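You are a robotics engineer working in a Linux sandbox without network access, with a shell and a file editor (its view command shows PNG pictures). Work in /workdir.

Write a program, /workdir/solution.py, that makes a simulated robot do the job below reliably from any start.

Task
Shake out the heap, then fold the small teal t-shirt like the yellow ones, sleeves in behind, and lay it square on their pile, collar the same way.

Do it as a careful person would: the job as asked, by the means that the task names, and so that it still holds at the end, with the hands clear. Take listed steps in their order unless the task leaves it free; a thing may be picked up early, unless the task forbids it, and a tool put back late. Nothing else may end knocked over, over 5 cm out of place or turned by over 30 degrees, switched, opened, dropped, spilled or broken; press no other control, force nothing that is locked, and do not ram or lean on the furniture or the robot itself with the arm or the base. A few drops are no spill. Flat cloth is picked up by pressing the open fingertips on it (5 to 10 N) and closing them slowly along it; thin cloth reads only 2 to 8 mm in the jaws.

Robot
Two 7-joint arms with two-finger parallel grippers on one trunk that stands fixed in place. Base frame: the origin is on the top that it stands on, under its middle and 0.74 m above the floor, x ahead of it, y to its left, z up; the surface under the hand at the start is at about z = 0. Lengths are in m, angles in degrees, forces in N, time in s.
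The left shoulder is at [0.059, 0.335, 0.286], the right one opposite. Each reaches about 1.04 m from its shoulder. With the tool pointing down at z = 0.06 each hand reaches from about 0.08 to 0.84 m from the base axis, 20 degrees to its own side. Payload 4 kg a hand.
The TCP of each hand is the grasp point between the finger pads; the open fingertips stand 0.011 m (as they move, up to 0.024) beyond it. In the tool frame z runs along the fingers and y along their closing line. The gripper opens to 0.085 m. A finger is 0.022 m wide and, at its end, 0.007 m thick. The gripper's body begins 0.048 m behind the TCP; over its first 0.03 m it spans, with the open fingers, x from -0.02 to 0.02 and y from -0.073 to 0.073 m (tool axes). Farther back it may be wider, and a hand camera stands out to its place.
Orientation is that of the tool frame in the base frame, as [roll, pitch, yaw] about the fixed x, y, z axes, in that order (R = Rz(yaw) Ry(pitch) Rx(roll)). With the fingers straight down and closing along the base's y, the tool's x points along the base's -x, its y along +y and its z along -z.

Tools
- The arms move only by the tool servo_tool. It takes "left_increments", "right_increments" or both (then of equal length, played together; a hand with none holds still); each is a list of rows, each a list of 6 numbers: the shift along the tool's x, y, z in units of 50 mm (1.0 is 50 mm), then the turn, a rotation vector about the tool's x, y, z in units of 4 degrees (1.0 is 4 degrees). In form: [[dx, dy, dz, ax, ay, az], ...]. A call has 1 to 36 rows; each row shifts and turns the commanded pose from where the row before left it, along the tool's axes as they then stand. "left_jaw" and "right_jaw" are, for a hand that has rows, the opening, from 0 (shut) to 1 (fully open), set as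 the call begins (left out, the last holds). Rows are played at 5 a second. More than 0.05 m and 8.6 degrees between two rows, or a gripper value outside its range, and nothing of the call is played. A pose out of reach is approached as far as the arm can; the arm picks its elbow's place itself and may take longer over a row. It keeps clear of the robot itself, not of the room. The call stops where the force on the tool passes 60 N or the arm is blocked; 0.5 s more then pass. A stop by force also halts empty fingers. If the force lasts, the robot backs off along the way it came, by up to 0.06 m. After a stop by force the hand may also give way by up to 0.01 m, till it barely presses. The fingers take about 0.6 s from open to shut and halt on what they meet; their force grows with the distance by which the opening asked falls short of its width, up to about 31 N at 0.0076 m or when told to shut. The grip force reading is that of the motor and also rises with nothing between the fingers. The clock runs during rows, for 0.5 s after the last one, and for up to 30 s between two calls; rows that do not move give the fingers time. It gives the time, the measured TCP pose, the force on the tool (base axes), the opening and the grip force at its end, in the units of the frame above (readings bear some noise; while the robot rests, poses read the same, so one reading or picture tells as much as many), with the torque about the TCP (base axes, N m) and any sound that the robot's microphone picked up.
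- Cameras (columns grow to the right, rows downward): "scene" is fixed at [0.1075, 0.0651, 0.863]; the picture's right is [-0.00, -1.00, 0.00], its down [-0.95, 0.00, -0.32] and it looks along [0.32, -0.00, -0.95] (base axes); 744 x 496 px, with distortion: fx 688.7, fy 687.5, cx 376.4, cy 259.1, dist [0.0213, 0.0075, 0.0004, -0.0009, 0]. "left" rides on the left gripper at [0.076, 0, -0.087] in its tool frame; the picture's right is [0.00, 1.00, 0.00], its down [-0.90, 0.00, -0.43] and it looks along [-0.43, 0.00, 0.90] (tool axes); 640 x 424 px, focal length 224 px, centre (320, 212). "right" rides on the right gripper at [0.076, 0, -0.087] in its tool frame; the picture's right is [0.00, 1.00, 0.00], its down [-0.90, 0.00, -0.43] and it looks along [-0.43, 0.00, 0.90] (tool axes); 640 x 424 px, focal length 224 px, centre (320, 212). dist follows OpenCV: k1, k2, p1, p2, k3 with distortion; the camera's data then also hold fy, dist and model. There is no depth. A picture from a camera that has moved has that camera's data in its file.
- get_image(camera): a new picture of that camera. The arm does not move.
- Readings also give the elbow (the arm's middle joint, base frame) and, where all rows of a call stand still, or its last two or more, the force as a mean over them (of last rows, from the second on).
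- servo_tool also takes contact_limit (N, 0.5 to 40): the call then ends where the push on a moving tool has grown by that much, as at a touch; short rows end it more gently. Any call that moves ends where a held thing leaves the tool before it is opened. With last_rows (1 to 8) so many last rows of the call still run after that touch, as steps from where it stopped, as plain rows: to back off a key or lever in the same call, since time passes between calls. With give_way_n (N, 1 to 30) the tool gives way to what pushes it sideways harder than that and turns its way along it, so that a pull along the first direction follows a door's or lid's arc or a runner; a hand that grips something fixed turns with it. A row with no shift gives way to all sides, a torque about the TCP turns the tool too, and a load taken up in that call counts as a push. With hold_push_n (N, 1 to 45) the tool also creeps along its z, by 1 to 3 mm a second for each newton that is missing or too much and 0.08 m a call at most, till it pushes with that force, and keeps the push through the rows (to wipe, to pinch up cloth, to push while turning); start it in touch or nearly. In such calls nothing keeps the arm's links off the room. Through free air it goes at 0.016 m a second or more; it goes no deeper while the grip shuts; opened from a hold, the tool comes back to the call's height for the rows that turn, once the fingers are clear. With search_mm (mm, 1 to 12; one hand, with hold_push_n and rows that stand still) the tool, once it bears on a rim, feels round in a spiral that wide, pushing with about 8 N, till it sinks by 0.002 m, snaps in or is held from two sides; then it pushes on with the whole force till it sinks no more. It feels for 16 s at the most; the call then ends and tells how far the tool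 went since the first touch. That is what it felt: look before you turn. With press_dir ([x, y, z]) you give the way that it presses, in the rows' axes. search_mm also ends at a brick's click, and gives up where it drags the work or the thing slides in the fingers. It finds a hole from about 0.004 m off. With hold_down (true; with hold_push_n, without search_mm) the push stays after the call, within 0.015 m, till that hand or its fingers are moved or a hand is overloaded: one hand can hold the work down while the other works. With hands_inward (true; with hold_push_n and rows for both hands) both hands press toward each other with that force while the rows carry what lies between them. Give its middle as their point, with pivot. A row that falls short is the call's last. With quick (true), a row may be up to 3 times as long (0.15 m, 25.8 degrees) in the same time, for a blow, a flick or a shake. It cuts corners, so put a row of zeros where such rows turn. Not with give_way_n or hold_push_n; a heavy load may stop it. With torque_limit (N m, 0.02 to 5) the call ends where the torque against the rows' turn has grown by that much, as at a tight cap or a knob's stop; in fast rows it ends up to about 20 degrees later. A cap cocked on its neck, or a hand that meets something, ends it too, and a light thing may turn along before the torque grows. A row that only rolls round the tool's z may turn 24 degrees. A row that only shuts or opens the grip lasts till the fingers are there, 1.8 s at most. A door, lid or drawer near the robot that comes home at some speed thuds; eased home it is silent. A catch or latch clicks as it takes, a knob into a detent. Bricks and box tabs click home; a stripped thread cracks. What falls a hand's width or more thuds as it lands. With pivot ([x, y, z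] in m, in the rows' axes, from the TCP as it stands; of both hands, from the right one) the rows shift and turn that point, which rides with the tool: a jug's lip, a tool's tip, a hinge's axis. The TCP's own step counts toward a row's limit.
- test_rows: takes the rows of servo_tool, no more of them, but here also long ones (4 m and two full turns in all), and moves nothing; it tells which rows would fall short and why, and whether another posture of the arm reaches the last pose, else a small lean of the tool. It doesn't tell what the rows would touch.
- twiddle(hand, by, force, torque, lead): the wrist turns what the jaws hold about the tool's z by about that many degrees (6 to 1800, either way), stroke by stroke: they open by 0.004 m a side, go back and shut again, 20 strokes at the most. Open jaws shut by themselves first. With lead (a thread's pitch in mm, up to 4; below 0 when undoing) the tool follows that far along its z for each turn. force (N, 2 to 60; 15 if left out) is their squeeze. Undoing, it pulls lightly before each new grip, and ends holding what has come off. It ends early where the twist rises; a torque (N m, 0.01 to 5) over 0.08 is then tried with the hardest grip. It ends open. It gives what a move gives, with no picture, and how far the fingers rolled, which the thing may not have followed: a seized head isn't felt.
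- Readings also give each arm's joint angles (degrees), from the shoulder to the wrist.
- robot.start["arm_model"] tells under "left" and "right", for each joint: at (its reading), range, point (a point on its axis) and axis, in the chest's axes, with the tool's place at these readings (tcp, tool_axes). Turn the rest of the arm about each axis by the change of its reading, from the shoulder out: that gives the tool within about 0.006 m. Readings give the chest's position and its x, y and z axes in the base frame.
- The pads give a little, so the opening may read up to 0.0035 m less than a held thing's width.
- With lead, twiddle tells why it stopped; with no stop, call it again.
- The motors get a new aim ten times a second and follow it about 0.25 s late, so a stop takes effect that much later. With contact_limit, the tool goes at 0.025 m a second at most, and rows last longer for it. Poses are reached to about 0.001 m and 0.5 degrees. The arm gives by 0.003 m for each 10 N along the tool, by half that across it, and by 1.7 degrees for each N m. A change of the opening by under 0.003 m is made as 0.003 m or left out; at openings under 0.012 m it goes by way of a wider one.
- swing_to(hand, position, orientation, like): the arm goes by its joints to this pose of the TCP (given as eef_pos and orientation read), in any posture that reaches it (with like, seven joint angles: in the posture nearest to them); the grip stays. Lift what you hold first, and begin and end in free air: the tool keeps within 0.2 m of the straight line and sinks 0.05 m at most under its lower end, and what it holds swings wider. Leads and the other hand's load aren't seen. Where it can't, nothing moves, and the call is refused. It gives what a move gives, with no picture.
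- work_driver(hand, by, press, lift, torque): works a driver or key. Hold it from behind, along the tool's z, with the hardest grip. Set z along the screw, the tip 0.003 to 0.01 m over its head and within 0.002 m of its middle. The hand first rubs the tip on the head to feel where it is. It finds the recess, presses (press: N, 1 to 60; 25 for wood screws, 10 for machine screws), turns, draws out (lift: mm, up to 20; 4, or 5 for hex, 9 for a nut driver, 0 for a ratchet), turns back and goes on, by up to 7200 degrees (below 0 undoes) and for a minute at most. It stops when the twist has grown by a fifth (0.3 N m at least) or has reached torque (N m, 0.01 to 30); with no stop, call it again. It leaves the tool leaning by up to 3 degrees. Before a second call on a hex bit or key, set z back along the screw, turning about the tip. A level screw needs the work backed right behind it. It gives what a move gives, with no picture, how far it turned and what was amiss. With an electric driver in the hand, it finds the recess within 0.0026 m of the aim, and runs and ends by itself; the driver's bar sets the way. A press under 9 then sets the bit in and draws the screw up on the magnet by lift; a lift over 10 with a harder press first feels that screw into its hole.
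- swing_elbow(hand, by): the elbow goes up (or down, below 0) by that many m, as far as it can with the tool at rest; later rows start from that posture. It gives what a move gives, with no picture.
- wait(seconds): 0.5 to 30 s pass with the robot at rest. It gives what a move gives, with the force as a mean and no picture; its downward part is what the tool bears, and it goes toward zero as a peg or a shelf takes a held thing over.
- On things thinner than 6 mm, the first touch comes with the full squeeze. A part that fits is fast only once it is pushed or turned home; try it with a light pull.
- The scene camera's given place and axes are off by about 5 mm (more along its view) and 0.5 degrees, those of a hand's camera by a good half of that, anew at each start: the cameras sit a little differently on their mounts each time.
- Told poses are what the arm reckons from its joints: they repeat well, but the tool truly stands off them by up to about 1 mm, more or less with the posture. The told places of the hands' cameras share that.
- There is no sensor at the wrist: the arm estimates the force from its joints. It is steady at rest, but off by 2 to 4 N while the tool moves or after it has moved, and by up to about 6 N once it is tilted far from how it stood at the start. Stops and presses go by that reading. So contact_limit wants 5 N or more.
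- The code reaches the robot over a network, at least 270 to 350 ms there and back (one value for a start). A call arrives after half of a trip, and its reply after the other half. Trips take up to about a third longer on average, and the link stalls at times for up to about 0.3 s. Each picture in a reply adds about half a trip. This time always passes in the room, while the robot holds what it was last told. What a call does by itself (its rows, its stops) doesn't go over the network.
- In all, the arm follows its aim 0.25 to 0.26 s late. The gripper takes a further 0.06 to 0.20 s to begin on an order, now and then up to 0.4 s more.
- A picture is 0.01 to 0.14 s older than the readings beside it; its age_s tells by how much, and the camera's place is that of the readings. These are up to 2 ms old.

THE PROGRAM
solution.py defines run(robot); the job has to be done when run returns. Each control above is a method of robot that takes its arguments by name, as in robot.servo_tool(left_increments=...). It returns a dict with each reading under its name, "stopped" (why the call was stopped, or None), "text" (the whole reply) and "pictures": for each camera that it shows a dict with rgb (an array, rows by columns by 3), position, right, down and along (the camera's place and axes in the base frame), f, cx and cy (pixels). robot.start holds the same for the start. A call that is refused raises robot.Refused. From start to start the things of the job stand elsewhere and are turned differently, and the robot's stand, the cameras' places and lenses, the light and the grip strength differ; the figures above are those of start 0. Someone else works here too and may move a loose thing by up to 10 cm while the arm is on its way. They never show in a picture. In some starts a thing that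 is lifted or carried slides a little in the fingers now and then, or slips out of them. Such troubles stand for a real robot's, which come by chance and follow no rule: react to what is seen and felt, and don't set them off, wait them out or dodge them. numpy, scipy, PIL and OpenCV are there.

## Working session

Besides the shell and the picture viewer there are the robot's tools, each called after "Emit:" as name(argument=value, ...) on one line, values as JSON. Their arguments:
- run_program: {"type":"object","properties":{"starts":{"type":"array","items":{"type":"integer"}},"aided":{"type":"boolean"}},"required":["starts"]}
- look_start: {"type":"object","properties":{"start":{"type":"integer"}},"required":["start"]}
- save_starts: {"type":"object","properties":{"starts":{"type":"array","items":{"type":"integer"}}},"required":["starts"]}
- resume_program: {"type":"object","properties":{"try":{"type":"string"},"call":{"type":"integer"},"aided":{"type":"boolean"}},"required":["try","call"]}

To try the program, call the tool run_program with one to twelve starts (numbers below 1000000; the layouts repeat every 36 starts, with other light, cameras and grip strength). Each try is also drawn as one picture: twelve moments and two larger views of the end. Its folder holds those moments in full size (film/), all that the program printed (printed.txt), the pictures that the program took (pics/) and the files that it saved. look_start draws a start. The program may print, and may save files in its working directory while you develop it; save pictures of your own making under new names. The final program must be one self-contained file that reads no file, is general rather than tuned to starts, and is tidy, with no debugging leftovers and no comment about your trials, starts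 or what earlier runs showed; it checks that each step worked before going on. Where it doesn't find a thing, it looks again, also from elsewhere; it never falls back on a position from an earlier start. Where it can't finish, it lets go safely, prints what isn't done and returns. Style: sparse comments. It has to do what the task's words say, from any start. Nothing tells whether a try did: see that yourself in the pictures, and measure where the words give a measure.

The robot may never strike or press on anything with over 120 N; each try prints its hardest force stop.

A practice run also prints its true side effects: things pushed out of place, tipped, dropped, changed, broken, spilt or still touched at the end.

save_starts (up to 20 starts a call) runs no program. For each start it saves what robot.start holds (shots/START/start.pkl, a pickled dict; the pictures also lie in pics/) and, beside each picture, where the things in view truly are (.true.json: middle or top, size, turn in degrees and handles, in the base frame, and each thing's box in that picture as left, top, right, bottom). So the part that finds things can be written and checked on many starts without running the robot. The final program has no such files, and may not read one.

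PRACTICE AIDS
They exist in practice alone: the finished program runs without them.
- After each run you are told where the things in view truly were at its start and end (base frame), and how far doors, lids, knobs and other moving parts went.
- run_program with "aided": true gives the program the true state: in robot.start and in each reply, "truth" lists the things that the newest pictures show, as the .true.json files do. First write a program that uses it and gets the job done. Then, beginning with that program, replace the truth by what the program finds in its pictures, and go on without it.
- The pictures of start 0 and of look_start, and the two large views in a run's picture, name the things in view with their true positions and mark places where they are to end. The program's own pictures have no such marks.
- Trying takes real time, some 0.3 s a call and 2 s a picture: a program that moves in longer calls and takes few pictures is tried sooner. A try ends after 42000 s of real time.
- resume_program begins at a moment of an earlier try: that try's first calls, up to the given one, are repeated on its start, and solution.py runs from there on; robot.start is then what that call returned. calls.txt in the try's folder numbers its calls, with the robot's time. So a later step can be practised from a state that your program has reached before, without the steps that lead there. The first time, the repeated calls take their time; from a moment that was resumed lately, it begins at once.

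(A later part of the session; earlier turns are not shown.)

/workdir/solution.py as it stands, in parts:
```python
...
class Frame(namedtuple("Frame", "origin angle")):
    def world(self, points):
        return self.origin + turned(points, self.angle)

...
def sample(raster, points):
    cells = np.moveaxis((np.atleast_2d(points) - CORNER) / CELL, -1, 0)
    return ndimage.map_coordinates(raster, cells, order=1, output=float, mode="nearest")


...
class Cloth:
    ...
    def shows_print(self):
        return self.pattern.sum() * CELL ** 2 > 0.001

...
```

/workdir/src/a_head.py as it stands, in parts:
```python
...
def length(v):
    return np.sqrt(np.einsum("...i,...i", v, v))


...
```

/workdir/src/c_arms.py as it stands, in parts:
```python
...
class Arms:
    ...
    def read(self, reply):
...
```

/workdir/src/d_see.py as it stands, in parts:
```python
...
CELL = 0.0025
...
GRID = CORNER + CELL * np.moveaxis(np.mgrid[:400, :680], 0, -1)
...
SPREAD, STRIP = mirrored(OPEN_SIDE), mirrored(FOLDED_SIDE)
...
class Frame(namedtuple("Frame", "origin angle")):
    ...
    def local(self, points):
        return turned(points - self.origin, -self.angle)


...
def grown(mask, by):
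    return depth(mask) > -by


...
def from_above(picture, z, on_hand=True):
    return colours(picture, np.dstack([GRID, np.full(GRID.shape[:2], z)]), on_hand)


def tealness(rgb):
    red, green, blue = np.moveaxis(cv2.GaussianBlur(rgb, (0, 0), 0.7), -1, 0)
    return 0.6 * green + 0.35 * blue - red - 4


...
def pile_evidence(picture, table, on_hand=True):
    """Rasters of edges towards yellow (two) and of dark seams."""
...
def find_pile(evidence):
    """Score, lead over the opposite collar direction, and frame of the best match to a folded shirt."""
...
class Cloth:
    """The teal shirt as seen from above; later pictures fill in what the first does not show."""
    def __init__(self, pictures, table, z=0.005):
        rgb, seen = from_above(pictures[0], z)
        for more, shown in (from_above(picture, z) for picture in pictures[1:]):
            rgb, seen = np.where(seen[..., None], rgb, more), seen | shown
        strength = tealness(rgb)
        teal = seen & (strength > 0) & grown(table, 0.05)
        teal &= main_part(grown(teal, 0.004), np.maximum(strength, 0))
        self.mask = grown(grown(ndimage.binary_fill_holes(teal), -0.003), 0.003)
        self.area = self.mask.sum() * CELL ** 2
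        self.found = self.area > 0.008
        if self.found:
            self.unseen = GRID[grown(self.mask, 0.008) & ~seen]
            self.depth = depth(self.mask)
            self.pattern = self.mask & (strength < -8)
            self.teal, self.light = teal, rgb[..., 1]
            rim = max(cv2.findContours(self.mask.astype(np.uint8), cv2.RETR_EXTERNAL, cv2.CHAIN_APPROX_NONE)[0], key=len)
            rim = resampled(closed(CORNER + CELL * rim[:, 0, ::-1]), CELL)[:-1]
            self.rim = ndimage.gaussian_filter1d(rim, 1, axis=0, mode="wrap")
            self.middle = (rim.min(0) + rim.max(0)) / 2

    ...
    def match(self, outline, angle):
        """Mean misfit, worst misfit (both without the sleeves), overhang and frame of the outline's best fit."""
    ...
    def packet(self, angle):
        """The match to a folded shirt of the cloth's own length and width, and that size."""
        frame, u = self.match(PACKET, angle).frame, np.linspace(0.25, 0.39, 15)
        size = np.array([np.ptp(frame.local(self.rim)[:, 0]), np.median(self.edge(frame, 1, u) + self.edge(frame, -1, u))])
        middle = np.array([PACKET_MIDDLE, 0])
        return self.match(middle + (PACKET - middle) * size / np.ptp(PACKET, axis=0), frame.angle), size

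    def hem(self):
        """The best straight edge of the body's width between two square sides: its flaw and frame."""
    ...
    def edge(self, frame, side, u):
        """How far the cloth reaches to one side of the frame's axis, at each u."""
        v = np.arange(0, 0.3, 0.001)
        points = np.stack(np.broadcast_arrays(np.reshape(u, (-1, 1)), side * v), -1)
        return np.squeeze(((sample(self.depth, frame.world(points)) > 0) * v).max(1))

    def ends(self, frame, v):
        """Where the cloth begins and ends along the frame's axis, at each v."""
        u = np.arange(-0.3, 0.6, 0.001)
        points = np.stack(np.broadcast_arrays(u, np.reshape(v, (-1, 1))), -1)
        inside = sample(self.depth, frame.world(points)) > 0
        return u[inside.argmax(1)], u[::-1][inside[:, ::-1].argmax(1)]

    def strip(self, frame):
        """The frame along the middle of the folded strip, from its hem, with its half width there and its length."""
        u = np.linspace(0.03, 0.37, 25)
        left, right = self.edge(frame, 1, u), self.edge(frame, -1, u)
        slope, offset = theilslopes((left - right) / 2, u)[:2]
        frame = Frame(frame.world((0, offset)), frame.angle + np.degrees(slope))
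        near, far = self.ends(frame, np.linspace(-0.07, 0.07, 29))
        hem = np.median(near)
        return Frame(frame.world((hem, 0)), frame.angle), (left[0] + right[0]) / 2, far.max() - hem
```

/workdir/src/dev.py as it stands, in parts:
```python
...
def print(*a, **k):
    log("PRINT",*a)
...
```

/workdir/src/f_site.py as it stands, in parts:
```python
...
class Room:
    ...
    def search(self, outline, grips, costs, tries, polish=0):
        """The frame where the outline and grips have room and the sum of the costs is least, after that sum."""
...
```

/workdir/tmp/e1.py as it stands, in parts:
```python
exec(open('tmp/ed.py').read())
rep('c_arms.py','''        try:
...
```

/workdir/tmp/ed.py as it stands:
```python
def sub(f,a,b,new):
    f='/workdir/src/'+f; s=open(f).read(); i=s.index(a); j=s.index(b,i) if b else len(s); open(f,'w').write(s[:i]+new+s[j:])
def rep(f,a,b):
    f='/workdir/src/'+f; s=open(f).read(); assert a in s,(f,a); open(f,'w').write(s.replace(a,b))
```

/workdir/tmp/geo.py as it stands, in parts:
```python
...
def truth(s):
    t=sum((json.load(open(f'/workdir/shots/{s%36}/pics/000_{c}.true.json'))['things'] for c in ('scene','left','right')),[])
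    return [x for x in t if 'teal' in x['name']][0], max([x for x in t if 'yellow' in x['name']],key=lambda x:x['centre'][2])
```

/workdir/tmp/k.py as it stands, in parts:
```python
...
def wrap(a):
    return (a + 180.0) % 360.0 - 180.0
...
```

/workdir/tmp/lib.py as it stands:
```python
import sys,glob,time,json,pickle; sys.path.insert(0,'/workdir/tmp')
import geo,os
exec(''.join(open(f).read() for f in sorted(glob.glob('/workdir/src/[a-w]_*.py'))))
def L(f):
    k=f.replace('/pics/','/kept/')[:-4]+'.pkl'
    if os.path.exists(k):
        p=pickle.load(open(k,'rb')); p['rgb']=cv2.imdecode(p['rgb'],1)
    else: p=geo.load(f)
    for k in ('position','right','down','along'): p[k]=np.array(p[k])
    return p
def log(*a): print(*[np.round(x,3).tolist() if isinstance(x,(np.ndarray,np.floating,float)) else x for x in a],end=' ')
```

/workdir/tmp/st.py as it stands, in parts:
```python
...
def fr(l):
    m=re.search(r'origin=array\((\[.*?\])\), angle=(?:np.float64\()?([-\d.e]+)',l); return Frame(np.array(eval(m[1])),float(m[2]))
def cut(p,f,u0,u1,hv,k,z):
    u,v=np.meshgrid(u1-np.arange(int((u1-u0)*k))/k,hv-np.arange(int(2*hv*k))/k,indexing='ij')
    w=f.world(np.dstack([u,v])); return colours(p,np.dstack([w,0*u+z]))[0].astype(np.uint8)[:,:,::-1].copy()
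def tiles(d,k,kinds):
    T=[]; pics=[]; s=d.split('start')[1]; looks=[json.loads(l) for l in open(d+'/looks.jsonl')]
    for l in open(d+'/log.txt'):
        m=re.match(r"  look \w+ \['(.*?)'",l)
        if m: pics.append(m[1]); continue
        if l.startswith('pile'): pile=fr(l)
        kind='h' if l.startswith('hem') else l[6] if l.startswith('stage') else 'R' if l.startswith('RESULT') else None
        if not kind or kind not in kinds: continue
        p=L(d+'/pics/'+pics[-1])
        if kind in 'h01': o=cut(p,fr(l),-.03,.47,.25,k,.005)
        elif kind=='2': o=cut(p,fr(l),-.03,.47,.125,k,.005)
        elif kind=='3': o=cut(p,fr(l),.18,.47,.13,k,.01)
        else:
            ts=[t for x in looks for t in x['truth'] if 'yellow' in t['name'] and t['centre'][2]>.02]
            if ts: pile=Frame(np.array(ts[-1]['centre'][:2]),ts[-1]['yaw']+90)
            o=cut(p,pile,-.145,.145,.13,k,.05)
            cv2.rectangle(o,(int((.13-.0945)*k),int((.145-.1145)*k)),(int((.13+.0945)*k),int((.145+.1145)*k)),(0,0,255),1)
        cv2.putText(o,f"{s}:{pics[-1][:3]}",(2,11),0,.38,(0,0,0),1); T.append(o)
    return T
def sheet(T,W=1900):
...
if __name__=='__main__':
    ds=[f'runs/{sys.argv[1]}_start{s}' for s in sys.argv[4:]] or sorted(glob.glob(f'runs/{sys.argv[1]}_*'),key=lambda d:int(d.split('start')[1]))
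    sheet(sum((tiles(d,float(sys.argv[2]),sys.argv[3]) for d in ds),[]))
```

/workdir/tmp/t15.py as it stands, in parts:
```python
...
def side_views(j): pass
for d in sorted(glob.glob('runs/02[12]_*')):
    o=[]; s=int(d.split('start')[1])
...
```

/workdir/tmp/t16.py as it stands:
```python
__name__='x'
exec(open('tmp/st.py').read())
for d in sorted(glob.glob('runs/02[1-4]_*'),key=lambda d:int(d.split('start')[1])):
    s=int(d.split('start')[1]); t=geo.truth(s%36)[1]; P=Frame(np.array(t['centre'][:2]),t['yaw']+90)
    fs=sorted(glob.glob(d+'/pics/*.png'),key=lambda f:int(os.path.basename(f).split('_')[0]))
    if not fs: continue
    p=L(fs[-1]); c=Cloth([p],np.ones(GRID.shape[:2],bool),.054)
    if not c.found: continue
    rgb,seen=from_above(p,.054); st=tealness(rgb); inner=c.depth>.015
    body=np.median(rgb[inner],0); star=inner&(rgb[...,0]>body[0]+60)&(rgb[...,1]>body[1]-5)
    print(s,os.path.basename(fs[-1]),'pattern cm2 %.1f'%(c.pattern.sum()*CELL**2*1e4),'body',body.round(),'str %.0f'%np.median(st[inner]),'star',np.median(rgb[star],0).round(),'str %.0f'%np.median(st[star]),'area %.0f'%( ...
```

```bash
cd /workdir && cat > tmp/t17.py <<'E'
__name__='x'
exec(open('tmp/st.py').read())
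i=lambda x:np.round(np.array(x)*1e3).astype(int).tolist()
ALL=np.ones(GRID.shape[:2],bool)
for d in sorted(glob.glob('runs/02[34]_*')):
    s=int(d.split('start')[1]); t=geo.truth(s%36)[1]; P=Frame(np.array(t['centre'][:2]),t['yaw']+90)
    fs=sorted(glob.glob(d+'/pics/*.png'),key=lambda f:int(os.path.basename(f).split('_')[0])); N=[int(os.path.basename(f).split('_')[0]) for f in fs]
    single=[f for f,n in zip(fs,N) if n>4 and n-1 not in N and n+1 not in N and 'scene' not in f]
    p=L(single[-2]); sc,lead,E=find_pile(pile_evidence(p,ALL))
    q=L(single[-1]); c=Cloth([q],ALL,.054); r=P.local(c.rim); e=E.local(c.rim)
    p0=L(single[0]); E0=find_pile(pile_evidence(p0,ALL))[2]
    print(d[5:],os.path.basename(single[-2]),'cam',i(P.local(p['position'][:2])),i(p['position'][2]),'pile err',i(P.local(E.origin)),'%.1f'%wrap(E.angle-P.angle),'first',i(P.local(E0.origin)),'| rel est: fold,collar,right,left',i([-e[:,0].min()-.1145,e[:,0].max()-.1145,-e[:,1].min()-.0945,e[:,1].max()-.0945]),os.path.basename(single[-1]),i(P.local(q['position'][:2])))
E
python tmp/t17.py; ls shots | wc -l; cat tmp/geo.py | head -40
```

```text
023_start1008 179_left.png cam [-2, -3] 420 pile err [-2, -1] 1.1 first [-2, -1] | rel est: fold,collar,right,left [13, -8, 4, -1] 208_left.png [-3, -2]
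023_start1011 152_left.png cam [1, -1] 420 pile err [0, 0] 1.5 first [-1, 0] | rel est: fold,collar,right,left [9, 0, 10, -3] 185_left.png [-2, -2]
023_start1014 183_left.png cam [6, -3] 419 pile err [8, -3] 0.5 first [7, -3] | rel est: fold,collar,right,left [-4, 4, 9, 7] 222_left.png [6, -4]
023_start1017 162_left.png cam [2, -3] 420 pile err [2, -1] 0.8 first [1, -1] | rel est: fold,collar,right,left [1, -2, 11, -3] 194_left.png [-1, -1]
023_start1020 152_left.png cam [-2, -3] 419 pile err [0, -1] 0.7 first [1, -1] | rel est: fold,collar,right,left [4, 5, 6, 2] 183_left.png [-1, -3]
023_start1023 428_right.png cam [5, 3] 416 pile err [6, 2] 1.4 first [6, 2] | rel est: fold,collar,right,left [1, 0, 14, -10] 474_right.png [5, 1]
023_start1026 206_left.png cam [-25, 9] 420 pile err [0, -3] 0.8 first [-47, -134] | rel est: fold,collar,right,left [9, -11, 4, 2] 237_left.png [-32, 8]
023_start1029 251_right.png cam [4, -1] 418 pile err [2, -1] 1.1 first [2, -1] | rel est: fold,collar,right,left [9, -3, 7, -2] 279_right.png [4, -1]
023_start1032 176_left.png cam [3, 0] 418 pile err [3, 0] 1.1 first [3, 0] | rel est: fold,collar,right,left [6, -2, -4, 2] 204_left.png [1, 0]
023_start1035 202_left.png cam [3, 1] 419 pile err [3, 1] 1.2 first [6, 0] | rel est: fold,collar,right,left [3, -2, 10, -2] 234_left.png [0, 1]
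023_start1038 161_left.png cam [-60, 1] 420 pile err [2, -4] 0.8 first [1, -4] | rel est: fold,collar,right,left [8, -9, 14, 1] 196_left.png [-62, -1]
023_start1041 173_left.png cam [-26, -6] 419 pile err [4, -3] 1.2 first [4, -2] | rel est: fold,collar,right,left [4, 1, -4, 5] 206_left.png [-29, -7]
024_start1009 270_right.png cam [23, 20] 417 pile err [2, -1] 0.9 first [3, -1] | rel est: fold,collar,right,left [8, 1, -2, -2] 298_right.png [24, 22]
024_start1012 172_left.png cam [-26, -21] 420 pile err [-1, -5] 1.4 first [0, -5] | rel est: fold,collar,right,left [6, 2, -2, -2] 210_left.png [-30, -23]
024_start1015 519_left.png cam [2, 3] 420 pile err [4, 2] 1.6 first [4, 2] | rel est: fold,collar,right,left [7, 1, -8, 19] 548_left.png [2, 3]
024_start1018 169_left.png cam [1, -3] 420 pile err [3, -2] 2.0 first [3, -2] | rel est: fold,collar,right,left [2, 4, 0, 2] 202_left.png [2, -1]
024_start1021 176_left.png cam [-32, 4] 418 pile err [-3, -1] 0.6 first [-3, 0] | rel est: fold,collar,right,left [16, -19, -9, 11] 206_left.png [-36, 4]
024_start1024 158_left.png cam [3, -6] 420 pile err [4, -3] 0.5 first [4, -3] | rel est: fold,collar,right,left [-1, 7, 7, 5] 189_left.png [3, -6]
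024_start1027 642_left.png cam [7, 1] 419 pile err [4, 0] 4.6 first [5, 2] | rel est: fold,collar,right,left [6, 1, 2, 0] 667_left.png [2, -2]
024_start1030 557_right.png cam [37, 9] 418 pile err [8, 2] 1.3 first [7, 1] | rel est: fold,collar,right,left [-10, 8, -5, 8] 584_right.png [39, 10]
024_start1033 158_left.png cam [-1, -3] 418 pile err [1, -4] 0.6 first [1, -4] | rel est: fold,collar,right,left [4, 2, 4, -2] 192_left.png [-2, -3]
024_start1036 383_left.png cam [-28, -11] 421 pile err [0, -1] 0.4 first [1, -1] | rel est: fold,collar,right,left [8, -11, 14, 3] 413_left.png [-1, 1]
024_start1039 158_left.png cam [-3, -1] 418 pile err [0, 0] 1.3 first [0, 0] | rel est: fold,collar,right,left [10, -5, 8, -3] 189_left.png [-1, 0]
024_start1042 169_left.png cam [0, 1] 420 pile err [4, 0] 1.3 first [5, 0] | rel est: fold,collar,right,left [4, -4, -3, 13] 205_left.png [3, 0]
36
import numpy as np,cv2
def project(p,P):
    P=np.asarray(P,float); d=P-np.asarray(p['position'])
    z=d@np.asarray(p['along']); x=d@np.asarray(p['right'])/z; y=d@np.asarray(p['down'])/z
    if p.get('dist') is not None:
        k1,k2,p1,p2,k3=p['dist']; r=x*x+y*y; g=1+k1*r+k2*r*r+k3*r**3
        x,y=x*g+2*p1*x*y+p2*(r+2*x*x),y*g+p1*(r+2*y*y)+2*p2*x*y
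        x=np.where(r>1.5,1e3,x)
    u=p['f']*x+p['cx']; v=p.get('fy',p['f'])*y+p['cy']
    return np.stack([np.where(z>0.01,u,-1e4),v],-1)
def ortho(p,x0=-0.3,x1=0.9,y0=-0.8,y1=0.9,res=0.003,z=0):
    xs=np.arange(x1,x0,-res); ys=np.arange(y1,y0,-res)
    X,Y=np.meshgrid(xs,ys,indexing='ij')
    uv=project(p,np.stack([X,Y,0*X+z],-1)).astype(np.float32)
    return cv2.remap(np.ascontiguousarray(p['rgb']),uv[...,0],uv[...,1],cv2.INTER_LINEAR)
import json
def load(f):
    p=json.load(open(f[:-4]+'.json')); p['rgb']=cv2.imread(f)[:,:,::-1].copy(); return p
def grid(o,x1,y1,res,step=0.05):
    o=o[:,:,::-1].copy()
    for x in np.arange(-1,1,step):
        v=int(round((x1-x)/res))
        if 0<=v<o.shape[0]: o[v,::4]=255; cv2.putText(o,'%.2f'%x,(2,v-2),0,.4,(0,0,0),1)
        u=int(round((y1-x)/res))
        if 0<=u<o.shape[1]: o[::4,u]=255; cv2.putText(o,'%.2f'%x,(u+2,12),0,.4,(0,0,0),1)
    return o
def ground(p,uv,z=0):
    uv=np.asarray(uv,float).reshape(-1,1,2)
    K=np.array([[p['f'],0,p['cx']],[0,p.get('fy',p['f']),p['cy']],[0,0,1]],float)
    n=cv2.undistortPoints(uv,K,np.array(p.get('dist') or [0]*5,float))[:,0]
    d=n[:,:1]*p['right']+n[:,1:]*np.array(p['down'])+p['along']
    return (p['position']+d*((z-p['position'][2])/d[:,2:]))[:,:2]
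def truth(s):
    t=sum((json.load(open(f'/workdir/shots/{s%36}/pics/000_{c}.true.json'))['things'] for c in ('scene','left','right')),[])
    return [x for x in t if 'teal' in x['name']][0], max([x for x in t if 'yellow' in x['name']],key=lambda x:x['centre'][2])
```

```bash
cd /workdir && cat > tmp/un2.py <<'E'
__name__='x'
exec(open('tmp/st.py').read())
# un2.py run k starts : all stages of the last attempt
T=[]; k=float(sys.argv[2]); ALL=np.ones(GRID.shape[:2],bool)
for s in sys.argv[3:]:
    d=f'runs/{sys.argv[1]}_start{s}'; t=geo.truth(int(s)%36)[1]; P=Frame(np.array(t['centre'][:2]),t['yaw']+90)
    fs=sorted(glob.glob(d+'/pics/*.png'),key=lambda f:int(os.path.basename(f).split('_')[0])); N=[int(os.path.basename(f).split('_')[0]) for f in fs]
    single=[f for f,n in zip(fs,N) if n>4 and n-1 not in N and n+1 not in N and 'scene' not in f]
    F=None
    for j in range(len(single)-5,0,-1):
        c=Cloth([L(single[j])],ALL)
        if c.found and c.area>.118:
            m=c.match(SPREAD,c.hem()[1].angle); F=m.frame; break
    for f in single[j:-2]:
        p=L(f); c=Cloth([p],ALL)
        hv=.23 if c.area>.09 else .125; u0=-.03 if c.area>.055 else .18
        o=cut(p,F,u0,.47,hv,k,.005)
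        for v in (-.09,0,.09): o[::4,int((hv-v)*k)]=(0,0,255)
        cv2.putText(o,f'{s}:{os.path.basename(f)[:3]}',(2,13),0,.45,(0,0,0),1); T.append(o)
    o=cut(L(single[-1]),P,-.155,.155,.135,k,.05); cv2.rectangle(o,(int((.135-.0945)*k),int((.155-.1145)*k)),(int((.135+.0945)*k),int((.155+.1145)*k)),(0,0,255),1); T.append(o)
sheet(T)
E
python tmp/un2.py 024 800 1039 1012 1015 1030
```

```text
(no output)
```

View /workdir/tmp/a.jpg

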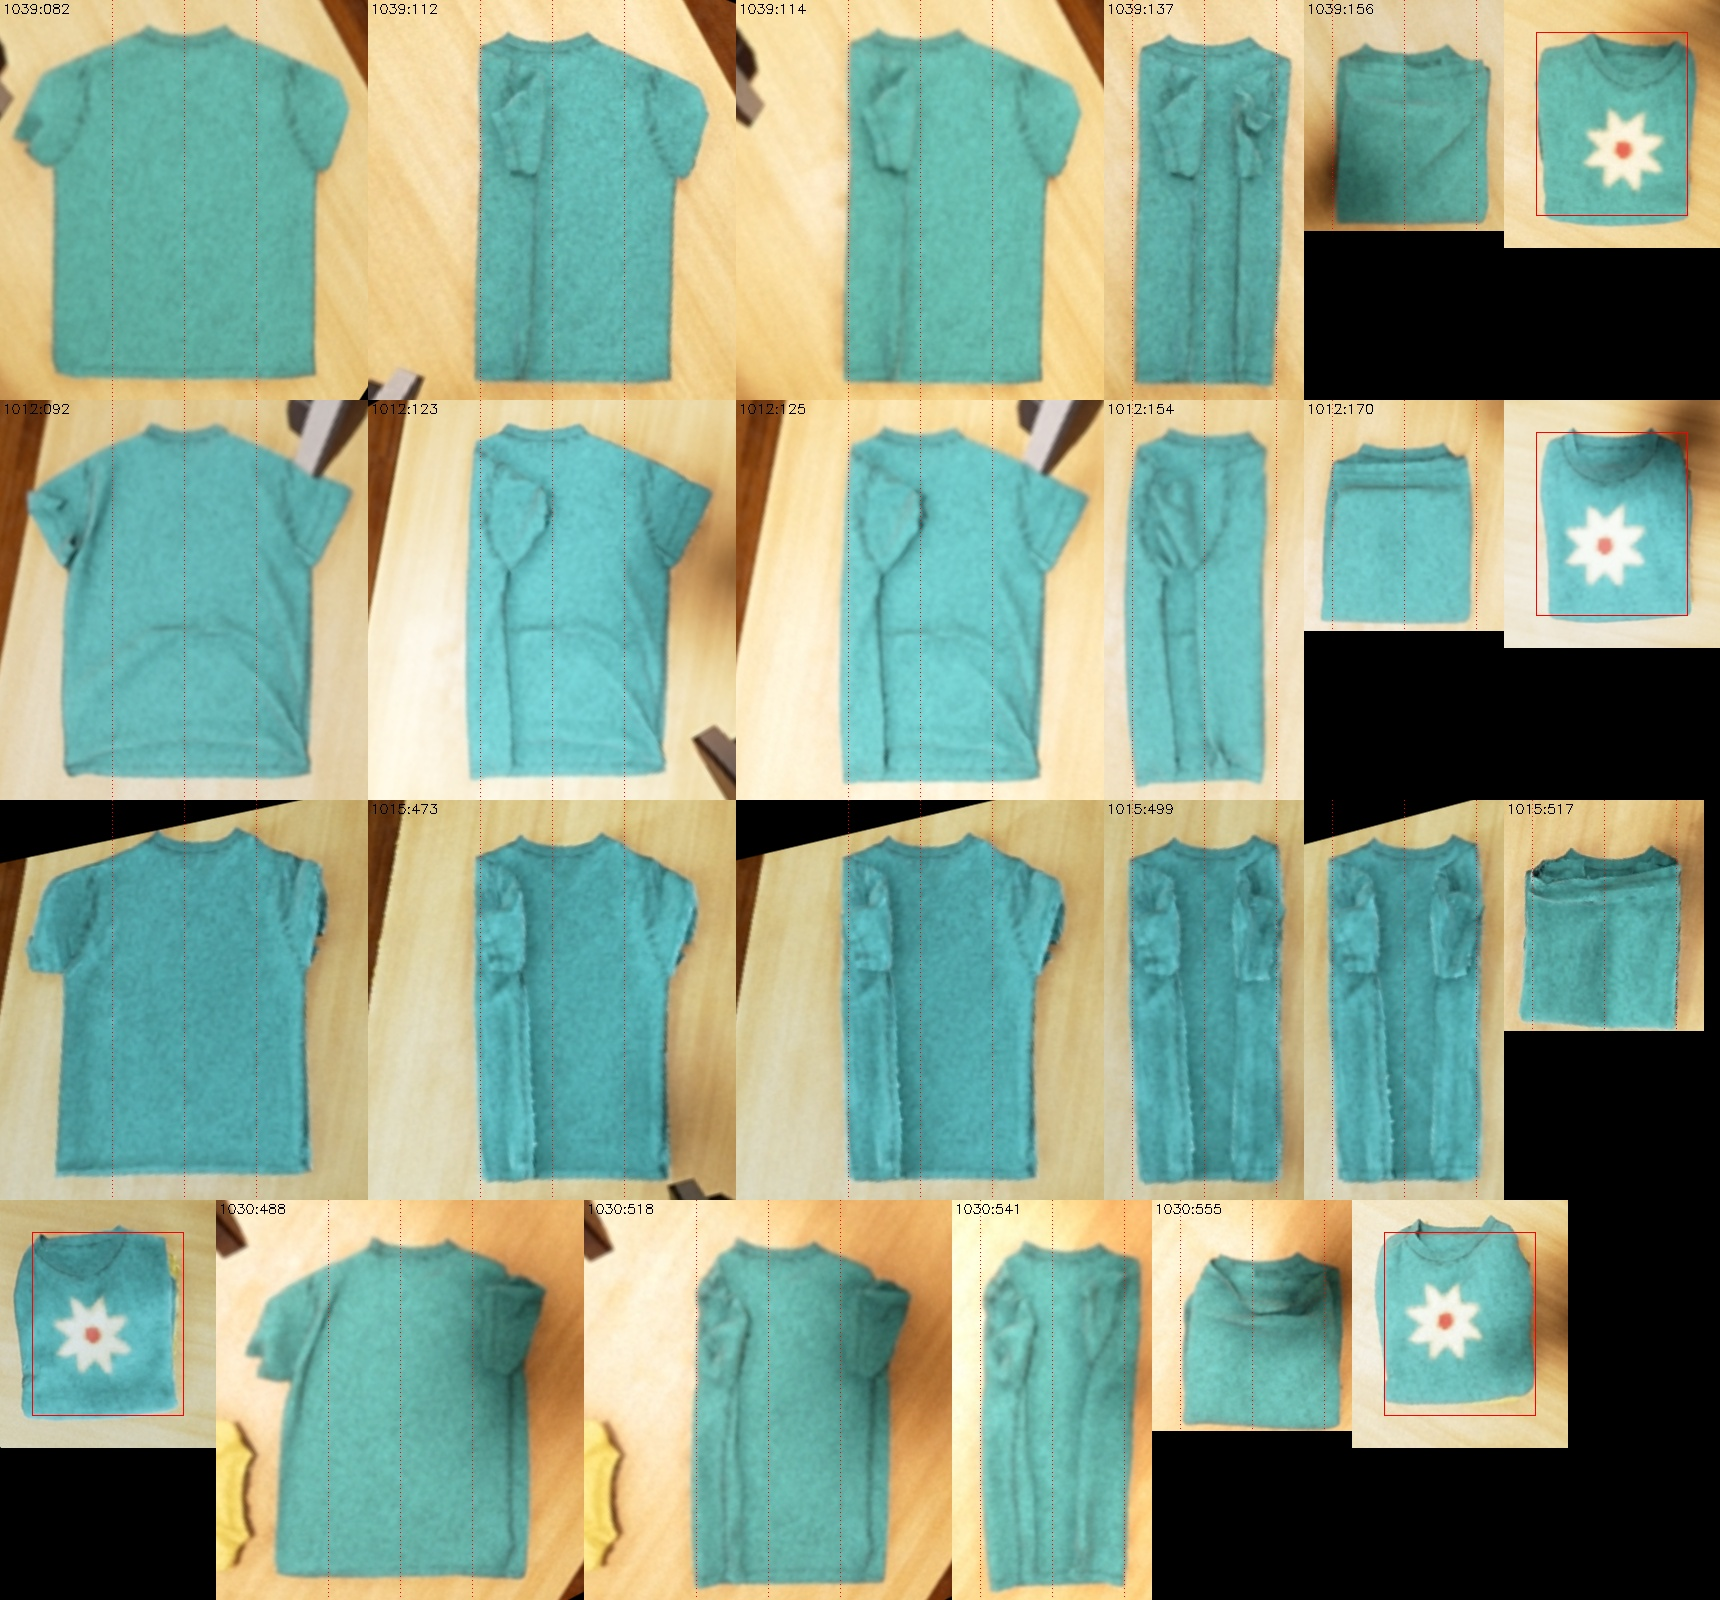

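```bash
cd /workdir && cp -r src old/src_024b && python - <<'E'
exec(open('tmp/ed.py').read())
rep('d_see.py','''        strength = tealness(rgb)
        teal = seen & (strength > 0) & grown(table, 0.05)
''','''        strength, (red, green, _) = tealness(rgb), np.moveaxis(cv2.GaussianBlur(rgb, (0, 0), 0.7), -1, 0)
        # Under a colour cast white things are faintly teal as well.
        pale = red > 0.84 * green
        teal = seen & (strength > 0) & grown(~pale, 0.004) & grown(table, 0.05)
''')
rep('d_see.py','''            self.pattern = self.mask & (strength < -8)
''','''            self.pattern = pale & (self.depth > 0.006)
''')
rep('d_see.py','''    def strip(self, frame):''','''    def collar(self, frame):
        """How far to the left of the frame's axis the middle between the collar's two tips lies."""
        v = np.arange(-0.12, 0.12, 0.001)
        top = self.ends(frame, v)[1]
        top = ndimage.gaussian_filter1d(np.where(top < 0.55, top, np.median(top) - 0.02), 1.5)
        peak = np.minimum(top - np.roll(top, 14), top - np.roll(top, -14)).clip(-0.003, 0.008)
        middle, half = np.meshgrid(np.arange(-0.035, 0.035, 0.001), np.arange(0.046, 0.058, 0.001))
        score = np.interp(middle - half, v, peak) + np.interp(middle + half, v, peak) - 0.05 * np.abs(middle)
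        return middle.ravel()[score.argmax()]

    def strip(self, frame):''')
E
cat > tmp/t18.py <<'E'
__name__='x'
exec(open('tmp/st.py').read())
i=lambda x:np.round(np.array(x)*1e3).astype(int).tolist()
ALL=np.ones(GRID.shape[:2],bool); E={}
for d in sorted(glob.glob('runs/02[12]_*')):
    out=[d[5:]]
    for l in open(d+'/log.txt'):
        m=re.match(r"  look \w+ \['(.*?)'\] (.*)",l)
        if m: pic=m[1]; tr=eval(m[2]); continue
        if l.startswith('pile'): pile=fr(l)
        kind='0' if l.startswith('hem') else l[6] if l.startswith('stage') else 'R' if l.startswith('RESULT') else None
        if not kind or not tr: continue
        if kind=='0' and float(re.search(r'mean=(?:np.float64\()?([\d.e-]+)',l)[1])>.0045: continue
        c=Cloth([L(d+'/pics/'+pic)],ALL,{'R':.054,'3':.01}.get(kind,.005))
        F=c.packet(pile.angle)[0].frame if kind=='R' else fr(l)
        est,true=c.collar(F),F.local(np.array(tr[0][1][:2]))[1]; E.setdefault(kind,[]).append((est,true))
        out.append(f'{kind}:{i(est)}/{i(true)}')
        if kind in '12': out.append(str(i([c.edge(F,1,np.array([.24,.31,.38]))-est]+([c.edge(F,-1,np.array([.24,.31,.38]))+est] if kind=='2' else []))).replace(' ',''))
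    print(*out)
for k,v in E.items():
    v=np.array(v); print(k,len(v),'est',i([v[:,0].mean(),v[:,0].std()]),'true',i([v[:,1].mean(),v[:,1].std()]),'err',i([(v[:,0]-v[:,1]).mean(),(v[:,0]-v[:,1]).std()]))
E
python tmp/t18.py
```

```text
021_start100 0:-2/1 1:1/5 [[86,88,88]] 2:-3/0 [[90,91,90],[82,84,86]] 3:9/-1 R:10/15
021_start101 0:-8/-5 0:25/-6 1:5/-6 [[83,85,84]] 2:-8/-15 [[93,92,90],[71,73,68]] 3:-16/-17 R:16/19
021_start102 0:-12/-2 1:-1/-4 [[85,86,67]] 2:-8/-8 [[99,97,95],[77,79,81]] 3:-6/-2 R:12/16
021_start103 0:-2/-4 1:0/-1 [[87,89,92]] 2:-8/-7 [[93,93,95],[75,77,79]] 3:-6/-7 R:8/7
021_start104 0:10/3 0:0/-2 1:16/8 [[71,73,73]] 2:14/2 [[73,72,72],[99,101,104]] 3:9/4 R:-15/-11
021_start105 0:-1/-1 1:4/1 [[84,85,85]] 2:-9/-9 [[94,92,90],[73,73,75]] 3:-6/-2 R:7/10
021_start106 0:3/3 1:-4/-4 [[93,93,92]] 2:-5/-6 [[93,93,92],[74,71,67]] 3:-15/-17 R:10/11
021_start107 0:0/8 1:14/19 [[73,74,74]] 2:10/16 [[78,78,77],[99,100,103]] 3:12/18 R:-15/-14
021_start123 0:-8/-2 1:0/-1 [[89,90,90]] 2:-3/-3 [[96,95,94],[87,88,88]] 3:-4/6 R:0/4 0:-2/-9 1:0/-5 [[88,89,90]] 2:-3/-10 [[90,91,89],[83,82,78]] 3:-9/-9 R:2/5
021_start97 0:4/3 1:7/8 [[79,82,83]] 2:-1/-1 [[84,86,84],[86,85,88]] 3:-4/-1 R:-1/4
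021_start98 0:-6/-9 1:-3/-7 [[92,91,93]] 2:-5/-9 [[93,93,95],[84,82,80]] 3:-9/-12 R:-4/-4
021_start99 0:-13/-6 1:-5/-6 [[92,94,96]] 2:-6/-9 [[92,94,94],[74,73,73]] 3:-13/-14 R:14/13
022_start109 0:-9/10 1:-5/6 [[92,90,94]] 2:-2/6 [[96,92,96],[93,93,96]] 3:-5/1 R:-4/-12 R:-2/-12
022_start110 0:-3/-6 1:-14/-17 [[104,104,101]] 2:-21/-26 [[108,107,104],[60,61,64]] 3:-11/-17 R:14/13 R:7/10
022_start111 0:-3/-6 1:-9/-12 [[98,98,98]] 2:-12/-15 [[101,100,101],[76,77,77]] 3:-12/-14 R:1/0 R:2/1
022_start113 0:-6/-5 1:-3/-6 [[89,93,94]] 2:-5/-10 [[93,94,94],[84,82,84]] 3:-4/-8 2:-1/-6 [[91,93,94],[85,83,85]] 3:-6/-8 R:11/10 R:10/9
022_start115 0:4/-6 1:0/-10 [[88,89,89]] 2:0/-13 [[88,87,86],[86,84,83]] 3:-1/-3 R:-5/-8 R:-9/-9
022_start119 0:10/2 1:11/1 [[79,78,79]] 2:0/-8 [[89,87,88],[84,87,90]] 3:0/-4 R:3/3 R:5/2
022_start120 0:-1/1 0:0/-4 1:-4/-7 [[96,95,93]] 2:-4/-8 [[96,94,90],[82,83,83]] 3:-9/-10 R:10/12 R:12/17
022_start127 0:-4/-3 1:-1/-3 [[90,89,91]] 2:-9/-12 [[97,95,91],[74,75,79]] 3:-7/-8 R:9/13 R:8/11
022_start135 0:-8/4 1:5/8 [[86,84,78]] 2:11/11 [[89,86,79],[101,101,103]] 3:9/11 R:-9/-12 R:-12/-15
022_start138 0:-16/1 0:2/3 1:14/17 [[78,82,66]] 2:11/15 [[84,87,82],[98,98,98]] 3:12/10 R:-8/-13 R:-6/-12
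022_start139 0:-7/0 1:2/8 [[85,84,86]] 2:3/4 [[86,85,85],[89,90,93]] 3:4/8 R:-3/-5 0:-2/-2 1:0/3 [[89,89,87]] 2:4/4 [[89,88,86],[93,95,101]] 3:3/6 R:-1/2 R:-2/1
022_start140 0:3/-1 1:-3/3 [[90,92,92]] 2:0/2 [[91,90,91],[92,91,90]] 3:0/-4 R:-7/-3 R:16/-7
0 30 est [-2, 8] true [-1, 5] err [0, 9]
1 26 est [1, 7] true [0, 8] err [1, 5]
2 27 est [-2, 8] true [-4, 9] err [2, 5]
3 27 est [-3, 8] true [-4, 9] err [0, 4]
R 38 est [2, 9] true [2, 10] err [0, 5]
```

Emit:
save_starts(starts=[2016,2017,2018,2019,2020,2021,2022,2023,2024,2025,2026,2027,2028,2029,2030,2031,2032,2033,2034,2035])

```text
shots/2016: start.pkl, pics/000_scene.true.json, pics/000_right.true.json, pics/000_left.true.json
shots/2017: start.pkl, pics/000_scene.true.json, pics/000_right.true.json, pics/000_left.true.json
shots/2018: start.pkl, pics/000_scene.true.json, pics/000_right.true.json, pics/000_left.true.json
shots/2019: start.pkl, pics/000_scene.true.json, pics/000_right.true.json, pics/000_left.true.json
shots/2020: start.pkl, pics/000_scene.true.json, pics/000_right.true.json, pics/000_left.true.json
shots/2021: start.pkl, pics/000_scene.true.json, pics/000_right.true.json, pics/000_left.true.json
shots/2022: start.pkl, pics/000_scene.true.json, pics/000_right.true.json, pics/000_left.true.json
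shots/2023: start.pkl, pics/000_scene.true.json, pics/000_right.true.json, pics/000_left.true.json
shots/2024: start.pkl, pics/000_scene.true.json, pics/000_right.true.json, pics/000_left.true.json
shots/2025: start.pkl, pics/000_scene.true.json, pics/000_right.true.json, pics/000_left.true.json
shots/2026: start.pkl, pics/000_scene.true.json, pics/000_right.true.json, pics/000_left.true.json
shots/2027: start.pkl, pics/000_scene.true.json, pics/000_right.true.json, pics/000_left.true.json
shots/2028: start.pkl, pics/000_scene.true.json, pics/000_right.true.json, pics/000_left.true.json
shots/2029: start.pkl, pics/000_scene.true.json, pics/000_right.true.json, pics/000_left.true.json
shots/2030: start.pkl, pics/000_scene.true.json, pics/000_right.true.json, pics/000_left.true.json
shots/2031: start.pkl, pics/000_scene.true.json, pics/000_right.true.json, pics/000_left.true.json
shots/2032: start.pkl, pics/000_scene.true.json, pics/000_right.true.json, pics/000_left.true.json
shots/2033: start.pkl, pics/000_scene.true.json, pics/000_right.true.json, pics/000_left.true.json
shots/2034: start.pkl, pics/000_scene.true.json, pics/000_right.true.json, pics/000_left.true.json
shots/2035: start.pkl, pics/000_scene.true.json, pics/000_right.true.json, pics/000_left.true.json
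```

Emit:
save_starts(starts=[2036,2037,2038,2039,2040,2041,2042,2043,2044,2045,2046,2047,2048,2049,2050,2051,2052,2053,2054,2055])

```text
shots/2036: start.pkl, pics/000_scene.true.json, pics/000_right.true.json, pics/000_left.true.json
shots/2037: start.pkl, pics/000_scene.true.json, pics/000_right.true.json, pics/000_left.true.json
shots/2038: start.pkl, pics/000_scene.true.json, pics/000_right.true.json, pics/000_left.true.json
shots/2039: start.pkl, pics/000_scene.true.json, pics/000_right.true.json, pics/000_left.true.json
shots/2040: start.pkl, pics/000_scene.true.json, pics/000_right.true.json, pics/000_left.true.json
shots/2041: start.pkl, pics/000_scene.true.json, pics/000_right.true.json, pics/000_left.true.json
shots/2042: start.pkl, pics/000_scene.true.json, pics/000_right.true.json, pics/000_left.true.json
shots/2043: start.pkl, pics/000_scene.true.json, pics/000_right.true.json, pics/000_left.true.json
shots/2044: start.pkl, pics/000_scene.true.json, pics/000_right.true.json, pics/000_left.true.json
shots/2045: start.pkl, pics/000_scene.true.json, pics/000_right.true.json, pics/000_left.true.json
shots/2046: start.pkl, pics/000_scene.true.json, pics/000_right.true.json, pics/000_left.true.json
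shots/2047: start.pkl, pics/000_scene.true.json, pics/000_right.true.json, pics/000_left.true.json
shots/2048: start.pkl, pics/000_scene.true.json, pics/000_right.true.json, pics/000_left.true.json
shots/2049: start.pkl, pics/000_scene.true.json, pics/000_right.true.json, pics/000_left.true.json
shots/2050: start.pkl, pics/000_scene.true.json, pics/000_right.true.json, pics/000_left.true.json
shots/2051: start.pkl, pics/000_scene.true.json, pics/000_right.true.json, pics/000_left.true.json
shots/2052: start.pkl, pics/000_scene.true.json, pics/000_right.true.json, pics/000_left.true.json
shots/2053: start.pkl, pics/000_scene.true.json, pics/000_right.true.json, pics/000_left.true.json
shots/2054: start.pkl, pics/000_scene.true.json, pics/000_right.true.json, pics/000_left.true.json
shots/2055: start.pkl, pics/000_scene.true.json, pics/000_right.true.json, pics/000_left.true.json
```

```bash
cd /workdir && ls shots | wc -l; ls runs | wc -l; ls runs/*/pics/000_left.png | wc -l; ls -d runs/*/kept | wc -l
```

```text
76
130
48
24
```

```bash
cd /workdir && cat > tmp/t19.py <<'E'
__name__='x'
exec(open('tmp/st.py').read())
R=[];T=[]
for f in sorted(glob.glob('shots/*/pics/000_[lr]*.png')+glob.glob('runs/*/pics/000_[lr]*.png')):
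    s=int(re.search(r'(?:shots/|start)(\d+)',f)[1]); h,y=geo.truth(s); p=L(f)
    rgb,seen=from_above(p,.03); r=length(GRID-h['centre'][:2])
    if seen[r<.11].mean()<.97: continue
    b=cv2.GaussianBlur(rgb,(0,0),.7); st=tealness(rgb); ratio=b[...,0]/(b[...,1]+1); core=r<.06
    ring=seen&(r>.135)&(r<.16)&(length(GRID-y['centre'][:2])>.18)&(b[...,1]>100)
    c=Cloth([p],r<.15,.03)
    star=core&(ratio>np.percentile(ratio[core],97))
    R.append((np.median(st[ring]),s,f[-9:-4],np.median(b[ring],0).round().tolist(),np.percentile(ratio[core],[50,88]).round(2).tolist(),round(float(np.median(st[core]))),round(float(np.median(ratio[star])),2),round(c.area*1e4),round(c.pattern.sum()*CELL**2*1e4,1)))
R.sort(); print(len(R))
for r in R[:5]+R[-8:]: print(r)
R.sort(key=lambda r:r[4][0]); print()
for r in R[:3]+R[-6:]: print(r)
print(np.percentile([r[-2] for r in R],[0,5,50,95,100]),np.percentile([r[-1] for r in R],[0,5,50,95,100]))
E
python tmp/t19.py; python tmp/t16.py 2>/dev/null | awk '$1>1000{print $1,$5}' | tr '\n' ';'
```

```text
110
(np.float32(-92.33099), 1023, 'right', [232.0, 175.0, 104.0], [0.56, 0.99], 34, 1.27, 296, np.float64(21.9))
(np.float32(-88.55433), 2017, 'right', [210.0, 156.0, 82.0], [0.54, 0.62], 43, 1.09, 270, np.float64(11.3))
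(np.float32(-80.86478), 22, 'right', [254.0, 214.0, 139.0], [0.55, 0.65], 56, 1.08, 275, np.float64(13.2))
(np.float32(-80.493835), 21, 'right', [203.0, 157.0, 91.0], [0.55, 0.63], 52, 0.9, 273, np.float64(9.6))
(np.float32(-80.0471), 1023, '_left', [254.0, 218.0, 134.0], [0.61, 0.73], 49, 0.96, 262, np.float64(12.0))
(np.float32(-33.551453), 2018, 'right', [239.0, 230.0, 205.0], [0.62, 0.85], 57, 1.09, 265, np.float64(16.1))
(np.float32(-33.033394), 135, 'right', [252.0, 242.0, 210.0], [0.61, 1.0], 48, 1.27, 322, np.float64(28.9))
(np.float32(-31.784378), 1035, '_left', [254.0, 252.0, 215.0], [0.59, 0.65], 69, 0.73, 294, np.float64(6.8))
(np.float32(-31.141022), 2045, '_left', [254.0, 254.0, 212.0], [0.6, 0.66], 68, 0.73, 270, np.float64(2.1))
(np.float32(-30.655357), 135, '_left', [224.0, 219.0, 190.0], [0.58, 0.65], 56, 0.78, 299, np.float64(9.6))
(np.float32(-30.43779), 2047, '_left', [255.0, 254.0, 216.0], [0.58, 0.65], 68, 0.72, 326, np.float64(2.5))
(np.float32(-29.494003), 2022, 'right', [242.0, 236.0, 214.0], [0.61, 0.96], 59, 1.13, 280, np.float64(20.5))
(np.float32(-25.15097), 101, 'right', [254.0, 254.0, 230.0], [0.62, 1.0], 57, 1.2, 308, np.float64(27.4))

(np.float32(-51.649567), 16, '_left', [223.0, 207.0, 146.0], [0.48, 0.54], 46, 0.74, 305, np.float64(10.4))
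(np.float32(-66.87514), 1009, 'right', [221.0, 188.0, 127.0], [0.51, 0.57], 59, 0.72, 275, np.float64(9.4))
(np.float32(-59.812912), 2033, '_left', [247.0, 225.0, 156.0], [0.52, 0.59], 59, 0.9, 339, np.float64(14.4))
(np.float32(-25.15097), 101, 'right', [254.0, 254.0, 230.0], [0.62, 1.0], 57, 1.2, 308, np.float64(27.4))
(np.float32(-50.25946), 2040, 'right', [254.0, 234.0, 190.0], [0.63, 0.92], 51, 1.19, 257, np.float64(18.1))
(np.float32(-39.35103), 1, 'right', [254.0, 250.0, 196.0], [0.63, 0.7], 55, 0.99, 274, np.float64(13.4))
(np.float32(-59.78409), 2037, '_left', [246.0, 221.0, 164.0], [0.64, 1.03], 41, 1.24, 322, np.float64(32.5))
(np.float32(-43.102905), 4, 'right', [251.0, 233.0, 205.0], [0.66, 1.03], 43, 1.23, 283, np.float64(27.8))
(np.float32(-71.435104), 1029, '_left', [254.0, 224.0, 150.0], [0.71, 1.08], 25, 1.43, 308, np.float64(42.1))
[255.   259.   283.5  321.55 339.  ] [ 0.     2.1   16.25  29.065 42.1  ]
1008 55.8;1009 54.2;1011 58.3;1012 57.6;1014 55.6;1015 47.1;1017 60.6;1018 58.7;1020 55.4;1021 60.7;1023 59.2;1024 58.2;1026 62.3;1027 46.8;1029 59.0;1030 51.4;1032 57.6;1033 59.6;1035 55.8;1036 51.8;1038 53.2;1039 56.7;1041 57.5;1042 53.9;
```

```bash
cd /workdir && cat > tmp/t20.py <<'E'
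__name__='x'
exec(open('tmp/st.py').read())
O={}; exec(open('runs/024_start1009/solution.py').read(),O)
ALL=np.ones(GRID.shape[:2],bool); A=[];K=[]
for d in sorted(glob.glob('runs/02[1-4]_*')):
    fs=sorted(glob.glob(d+'/pics/*.png'),key=lambda f:int(os.path.basename(f).split('_')[0])); N=[int(os.path.basename(f).split('_')[0]) for f in fs]
    for f in [f for f,n in zip(fs,N) if n>4 and n-1 not in N and n+1 not in N and 'scene' not in f]:
        p=L(f)
        if p['position'][2]<.46: continue
        a,b=O['Cloth']([p],ALL),Cloth([p],ALL)
        if not a.found: continue
        diff=(a.mask^b.mask).sum()*CELL**2*1e4
        if diff>4: print('DIFF',f,round(diff),round(a.area*1e4),round(b.area*1e4))
        if b.area<.06: continue
        flaw,hem=b.hem()
        if flaw>1.3: continue
        top=np.median(b.ends(hem,[-0.09,-0.07,0.07,0.09])[1]); chest=hem.world(list(product(np.linspace(top-0.14,top-0.006,40),np.linspace(-0.03,0.03,20))))
        A.append((round(1-sample(a.teal,chest).mean(),3),round(1-sample(b.teal&~b.pattern,chest).mean(),3),round(top,2),round(a.pattern.sum()*CELL**2*1e4,1),round(b.pattern.sum()*CELL**2*1e4,1),f[5:]))
        if b.area>.11 and not b.shows_print(): K.append(f)
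A.sort(); print(len(A),sum(1 for a in A if a[1]<.005 and a[4]<1))
for a in A:
    if (a[1]>=.005 or a[4]>=1) and a[0]<.2: print(*a)
pickle.dump(K,open('tmp/flat.pkl','wb'))
E
python tmp/t20.py
```

```text
DIFF runs/021_start105/pics/077_left.png 15 986 970
DIFF runs/022_start140/pics/023_left.png 80 1372 1292
DIFF runs/023_start1035/pics/073_left.png 8 1068 1060
DIFF runs/024_start1009/pics/023_left.png 6 1142 1136
203 122
0.004 0.004 0.43 0.0 1.9 023_start1023/pics/074_left.png
0.006 0.006 0.39 0.0 0.0 021_start101/pics/132_right.png
0.007 0.007 0.4 0.0 0.0 024_start1015/pics/417_left.png
0.023 0.023 0.26 0.0 0.0 023_start1035/pics/058_left.png
0.023 0.023 0.26 0.0 0.0 023_start1035/pics/060_left.png
0.029 0.029 0.26 0.0 0.0 024_start1012/pics/056_left.png
0.029 0.029 0.26 0.0 0.0 024_start1015/pics/055_left.png
0.029 0.029 0.26 0.0 0.0 024_start1015/pics/057_left.png
0.031 0.031 0.26 0.0 0.0 024_start1012/pics/054_left.png
0.034 0.034 0.26 0.0 0.0 024_start1021/pics/063_left.png
0.035 0.035 0.26 0.0 0.0 021_start101/pics/066_left.png
0.037 0.037 0.26 0.0 0.0 021_start101/pics/068_right.png
0.039 0.039 0.26 0.0 0.0 024_start1036/pics/053_left.png
0.04 0.04 0.26 0.0 0.0 021_start123/pics/059_right.png
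0.04 0.04 0.26 0.0 0.0 022_start135/pics/055_left.png
0.041 0.041 0.26 0.0 0.0 022_start135/pics/057_left.png
0.051 0.051 0.26 0.0 0.0 023_start1014/pics/053_left.png
0.053 0.053 0.26 0.0 0.0 023_start1020/pics/050_right.png
0.055 0.055 0.26 0.0 0.0 023_start1020/pics/052_left.png
0.058 0.058 0.26 0.0 0.0 023_start1041/pics/056_left.png
0.066 0.066 0.27 0.0 0.0 024_start1042/pics/052_left.png
0.068 0.068 0.26 0.0 0.0 022_start119/pics/051_left.png
0.069 0.069 0.26 0.0 0.0 022_start119/pics/053_left.png
0.069 0.069 0.27 0.0 0.0 024_start1042/pics/054_left.png
0.073 0.073 0.27 0.0 0.0 022_start120/pics/050_left.png
0.075 0.075 0.26 0.0 0.0 022_start138/pics/057_left.png
0.078 0.078 0.26 0.0 0.0 024_start1030/pics/054_left.png
0.081 0.081 0.27 0.0 0.0 022_start138/pics/055_left.png
0.085 0.085 0.26 0.0 0.0 024_start1009/pics/055_left.png
0.087 0.087 0.26 0.0 0.0 023_start1023/pics/057_right.png
0.089 0.089 0.26 0.0 0.0 022_start120/pics/048_right.png
0.097 0.097 0.26 0.0 0.0 022_start109/pics/052_left.png
0.136 0.136 0.27 0.0 0.0 023_start1029/pics/057_left.png
```

```bash
cd /workdir && cat > tmp/t21.py <<'E'
__name__='x'
exec(open('tmp/st.py').read())
ALL=np.ones(GRID.shape[:2],bool); A=[]
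for d in sorted(glob.glob('runs/02[1-4]_*')):
    fs=sorted(glob.glob(d+'/pics/*.png'),key=lambda f:int(os.path.basename(f).split('_')[0])); N=[int(os.path.basename(f).split('_')[0]) for f in fs]
    for f in [f for f,n in zip(fs,N) if n>30 and n-1 not in N and n+1 not in N and 'scene' not in f]:
        p=L(f)
        if p['position'][2]<.46: continue
        b=Cloth([p],ALL)
        if b.area<.06: continue
        flaw,hem=b.hem()
        if flaw>1.3: continue
        rgb=cv2.GaussianBlur(from_above(p,.005)[0],(0,0),.7); pale=rgb[...,0]>.84*rgb[...,1]
        top=np.median(b.ends(hem,[-0.09,-0.07,0.07,0.09])[1]); chest=hem.world(list(product(np.linspace(top-0.14,top-0.008,40),np.linspace(-0.03,0.03,20))))
        A.append((round(sample(pale,chest).mean(),3),round(1-sample(b.teal,chest).mean(),3),round(top,2),f[14:].replace('/pics/',':')[:-4]))
A.sort(); print(len(A),sum(1 for a in A if a[0]<.002))
print(*[' '.join(map(str,a)) for a in A if .002<=a[0]<.09],sep='\n')
E
python tmp/t21.py
```

```text
202 121
0.002 0.0 0.33 1027:362_left
0.002 0.003 0.43 1023:074_left
0.005 0.004 0.4 1015:417_left
0.024 0.017 0.26 1035:058_left
0.025 0.015 0.26 1035:060_left
0.035 0.021 0.26 1012:054_left
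0.036 0.022 0.26 1012:056_left
0.037 0.025 0.26 1021:063_left
0.038 0.02 0.26 1015:055_left
0.041 0.02 0.26 1015:057_left
0.041 0.028 0.26 1036:053_left
0.042 0.03 0.26 135:055_left
0.046 0.025 0.26 101:066_left
0.047 0.026 0.26 101:068_right
0.047 0.031 0.26 123:059_right
0.047 0.032 0.26 135:057_left
0.056 0.041 0.26 1014:053_left
0.058 0.044 0.26 1020:050_right
0.06 0.046 0.26 1020:052_left
0.061 0.047 0.26 1041:056_left
0.077 0.058 0.26 119:051_left
0.077 0.058 0.27 1042:052_left
0.08 0.06 0.27 1042:054_left
0.08 0.066 0.26 138:057_left
0.08 0.068 0.26 1030:054_left
0.081 0.06 0.26 119:053_left
0.081 0.071 0.27 138:055_left
0.081 0.076 0.26 1023:057_right
0.083 0.062 0.27 120:050_left
0.088 0.075 0.26 1009:055_left
0.089 0.078 0.26 120:048_right
```

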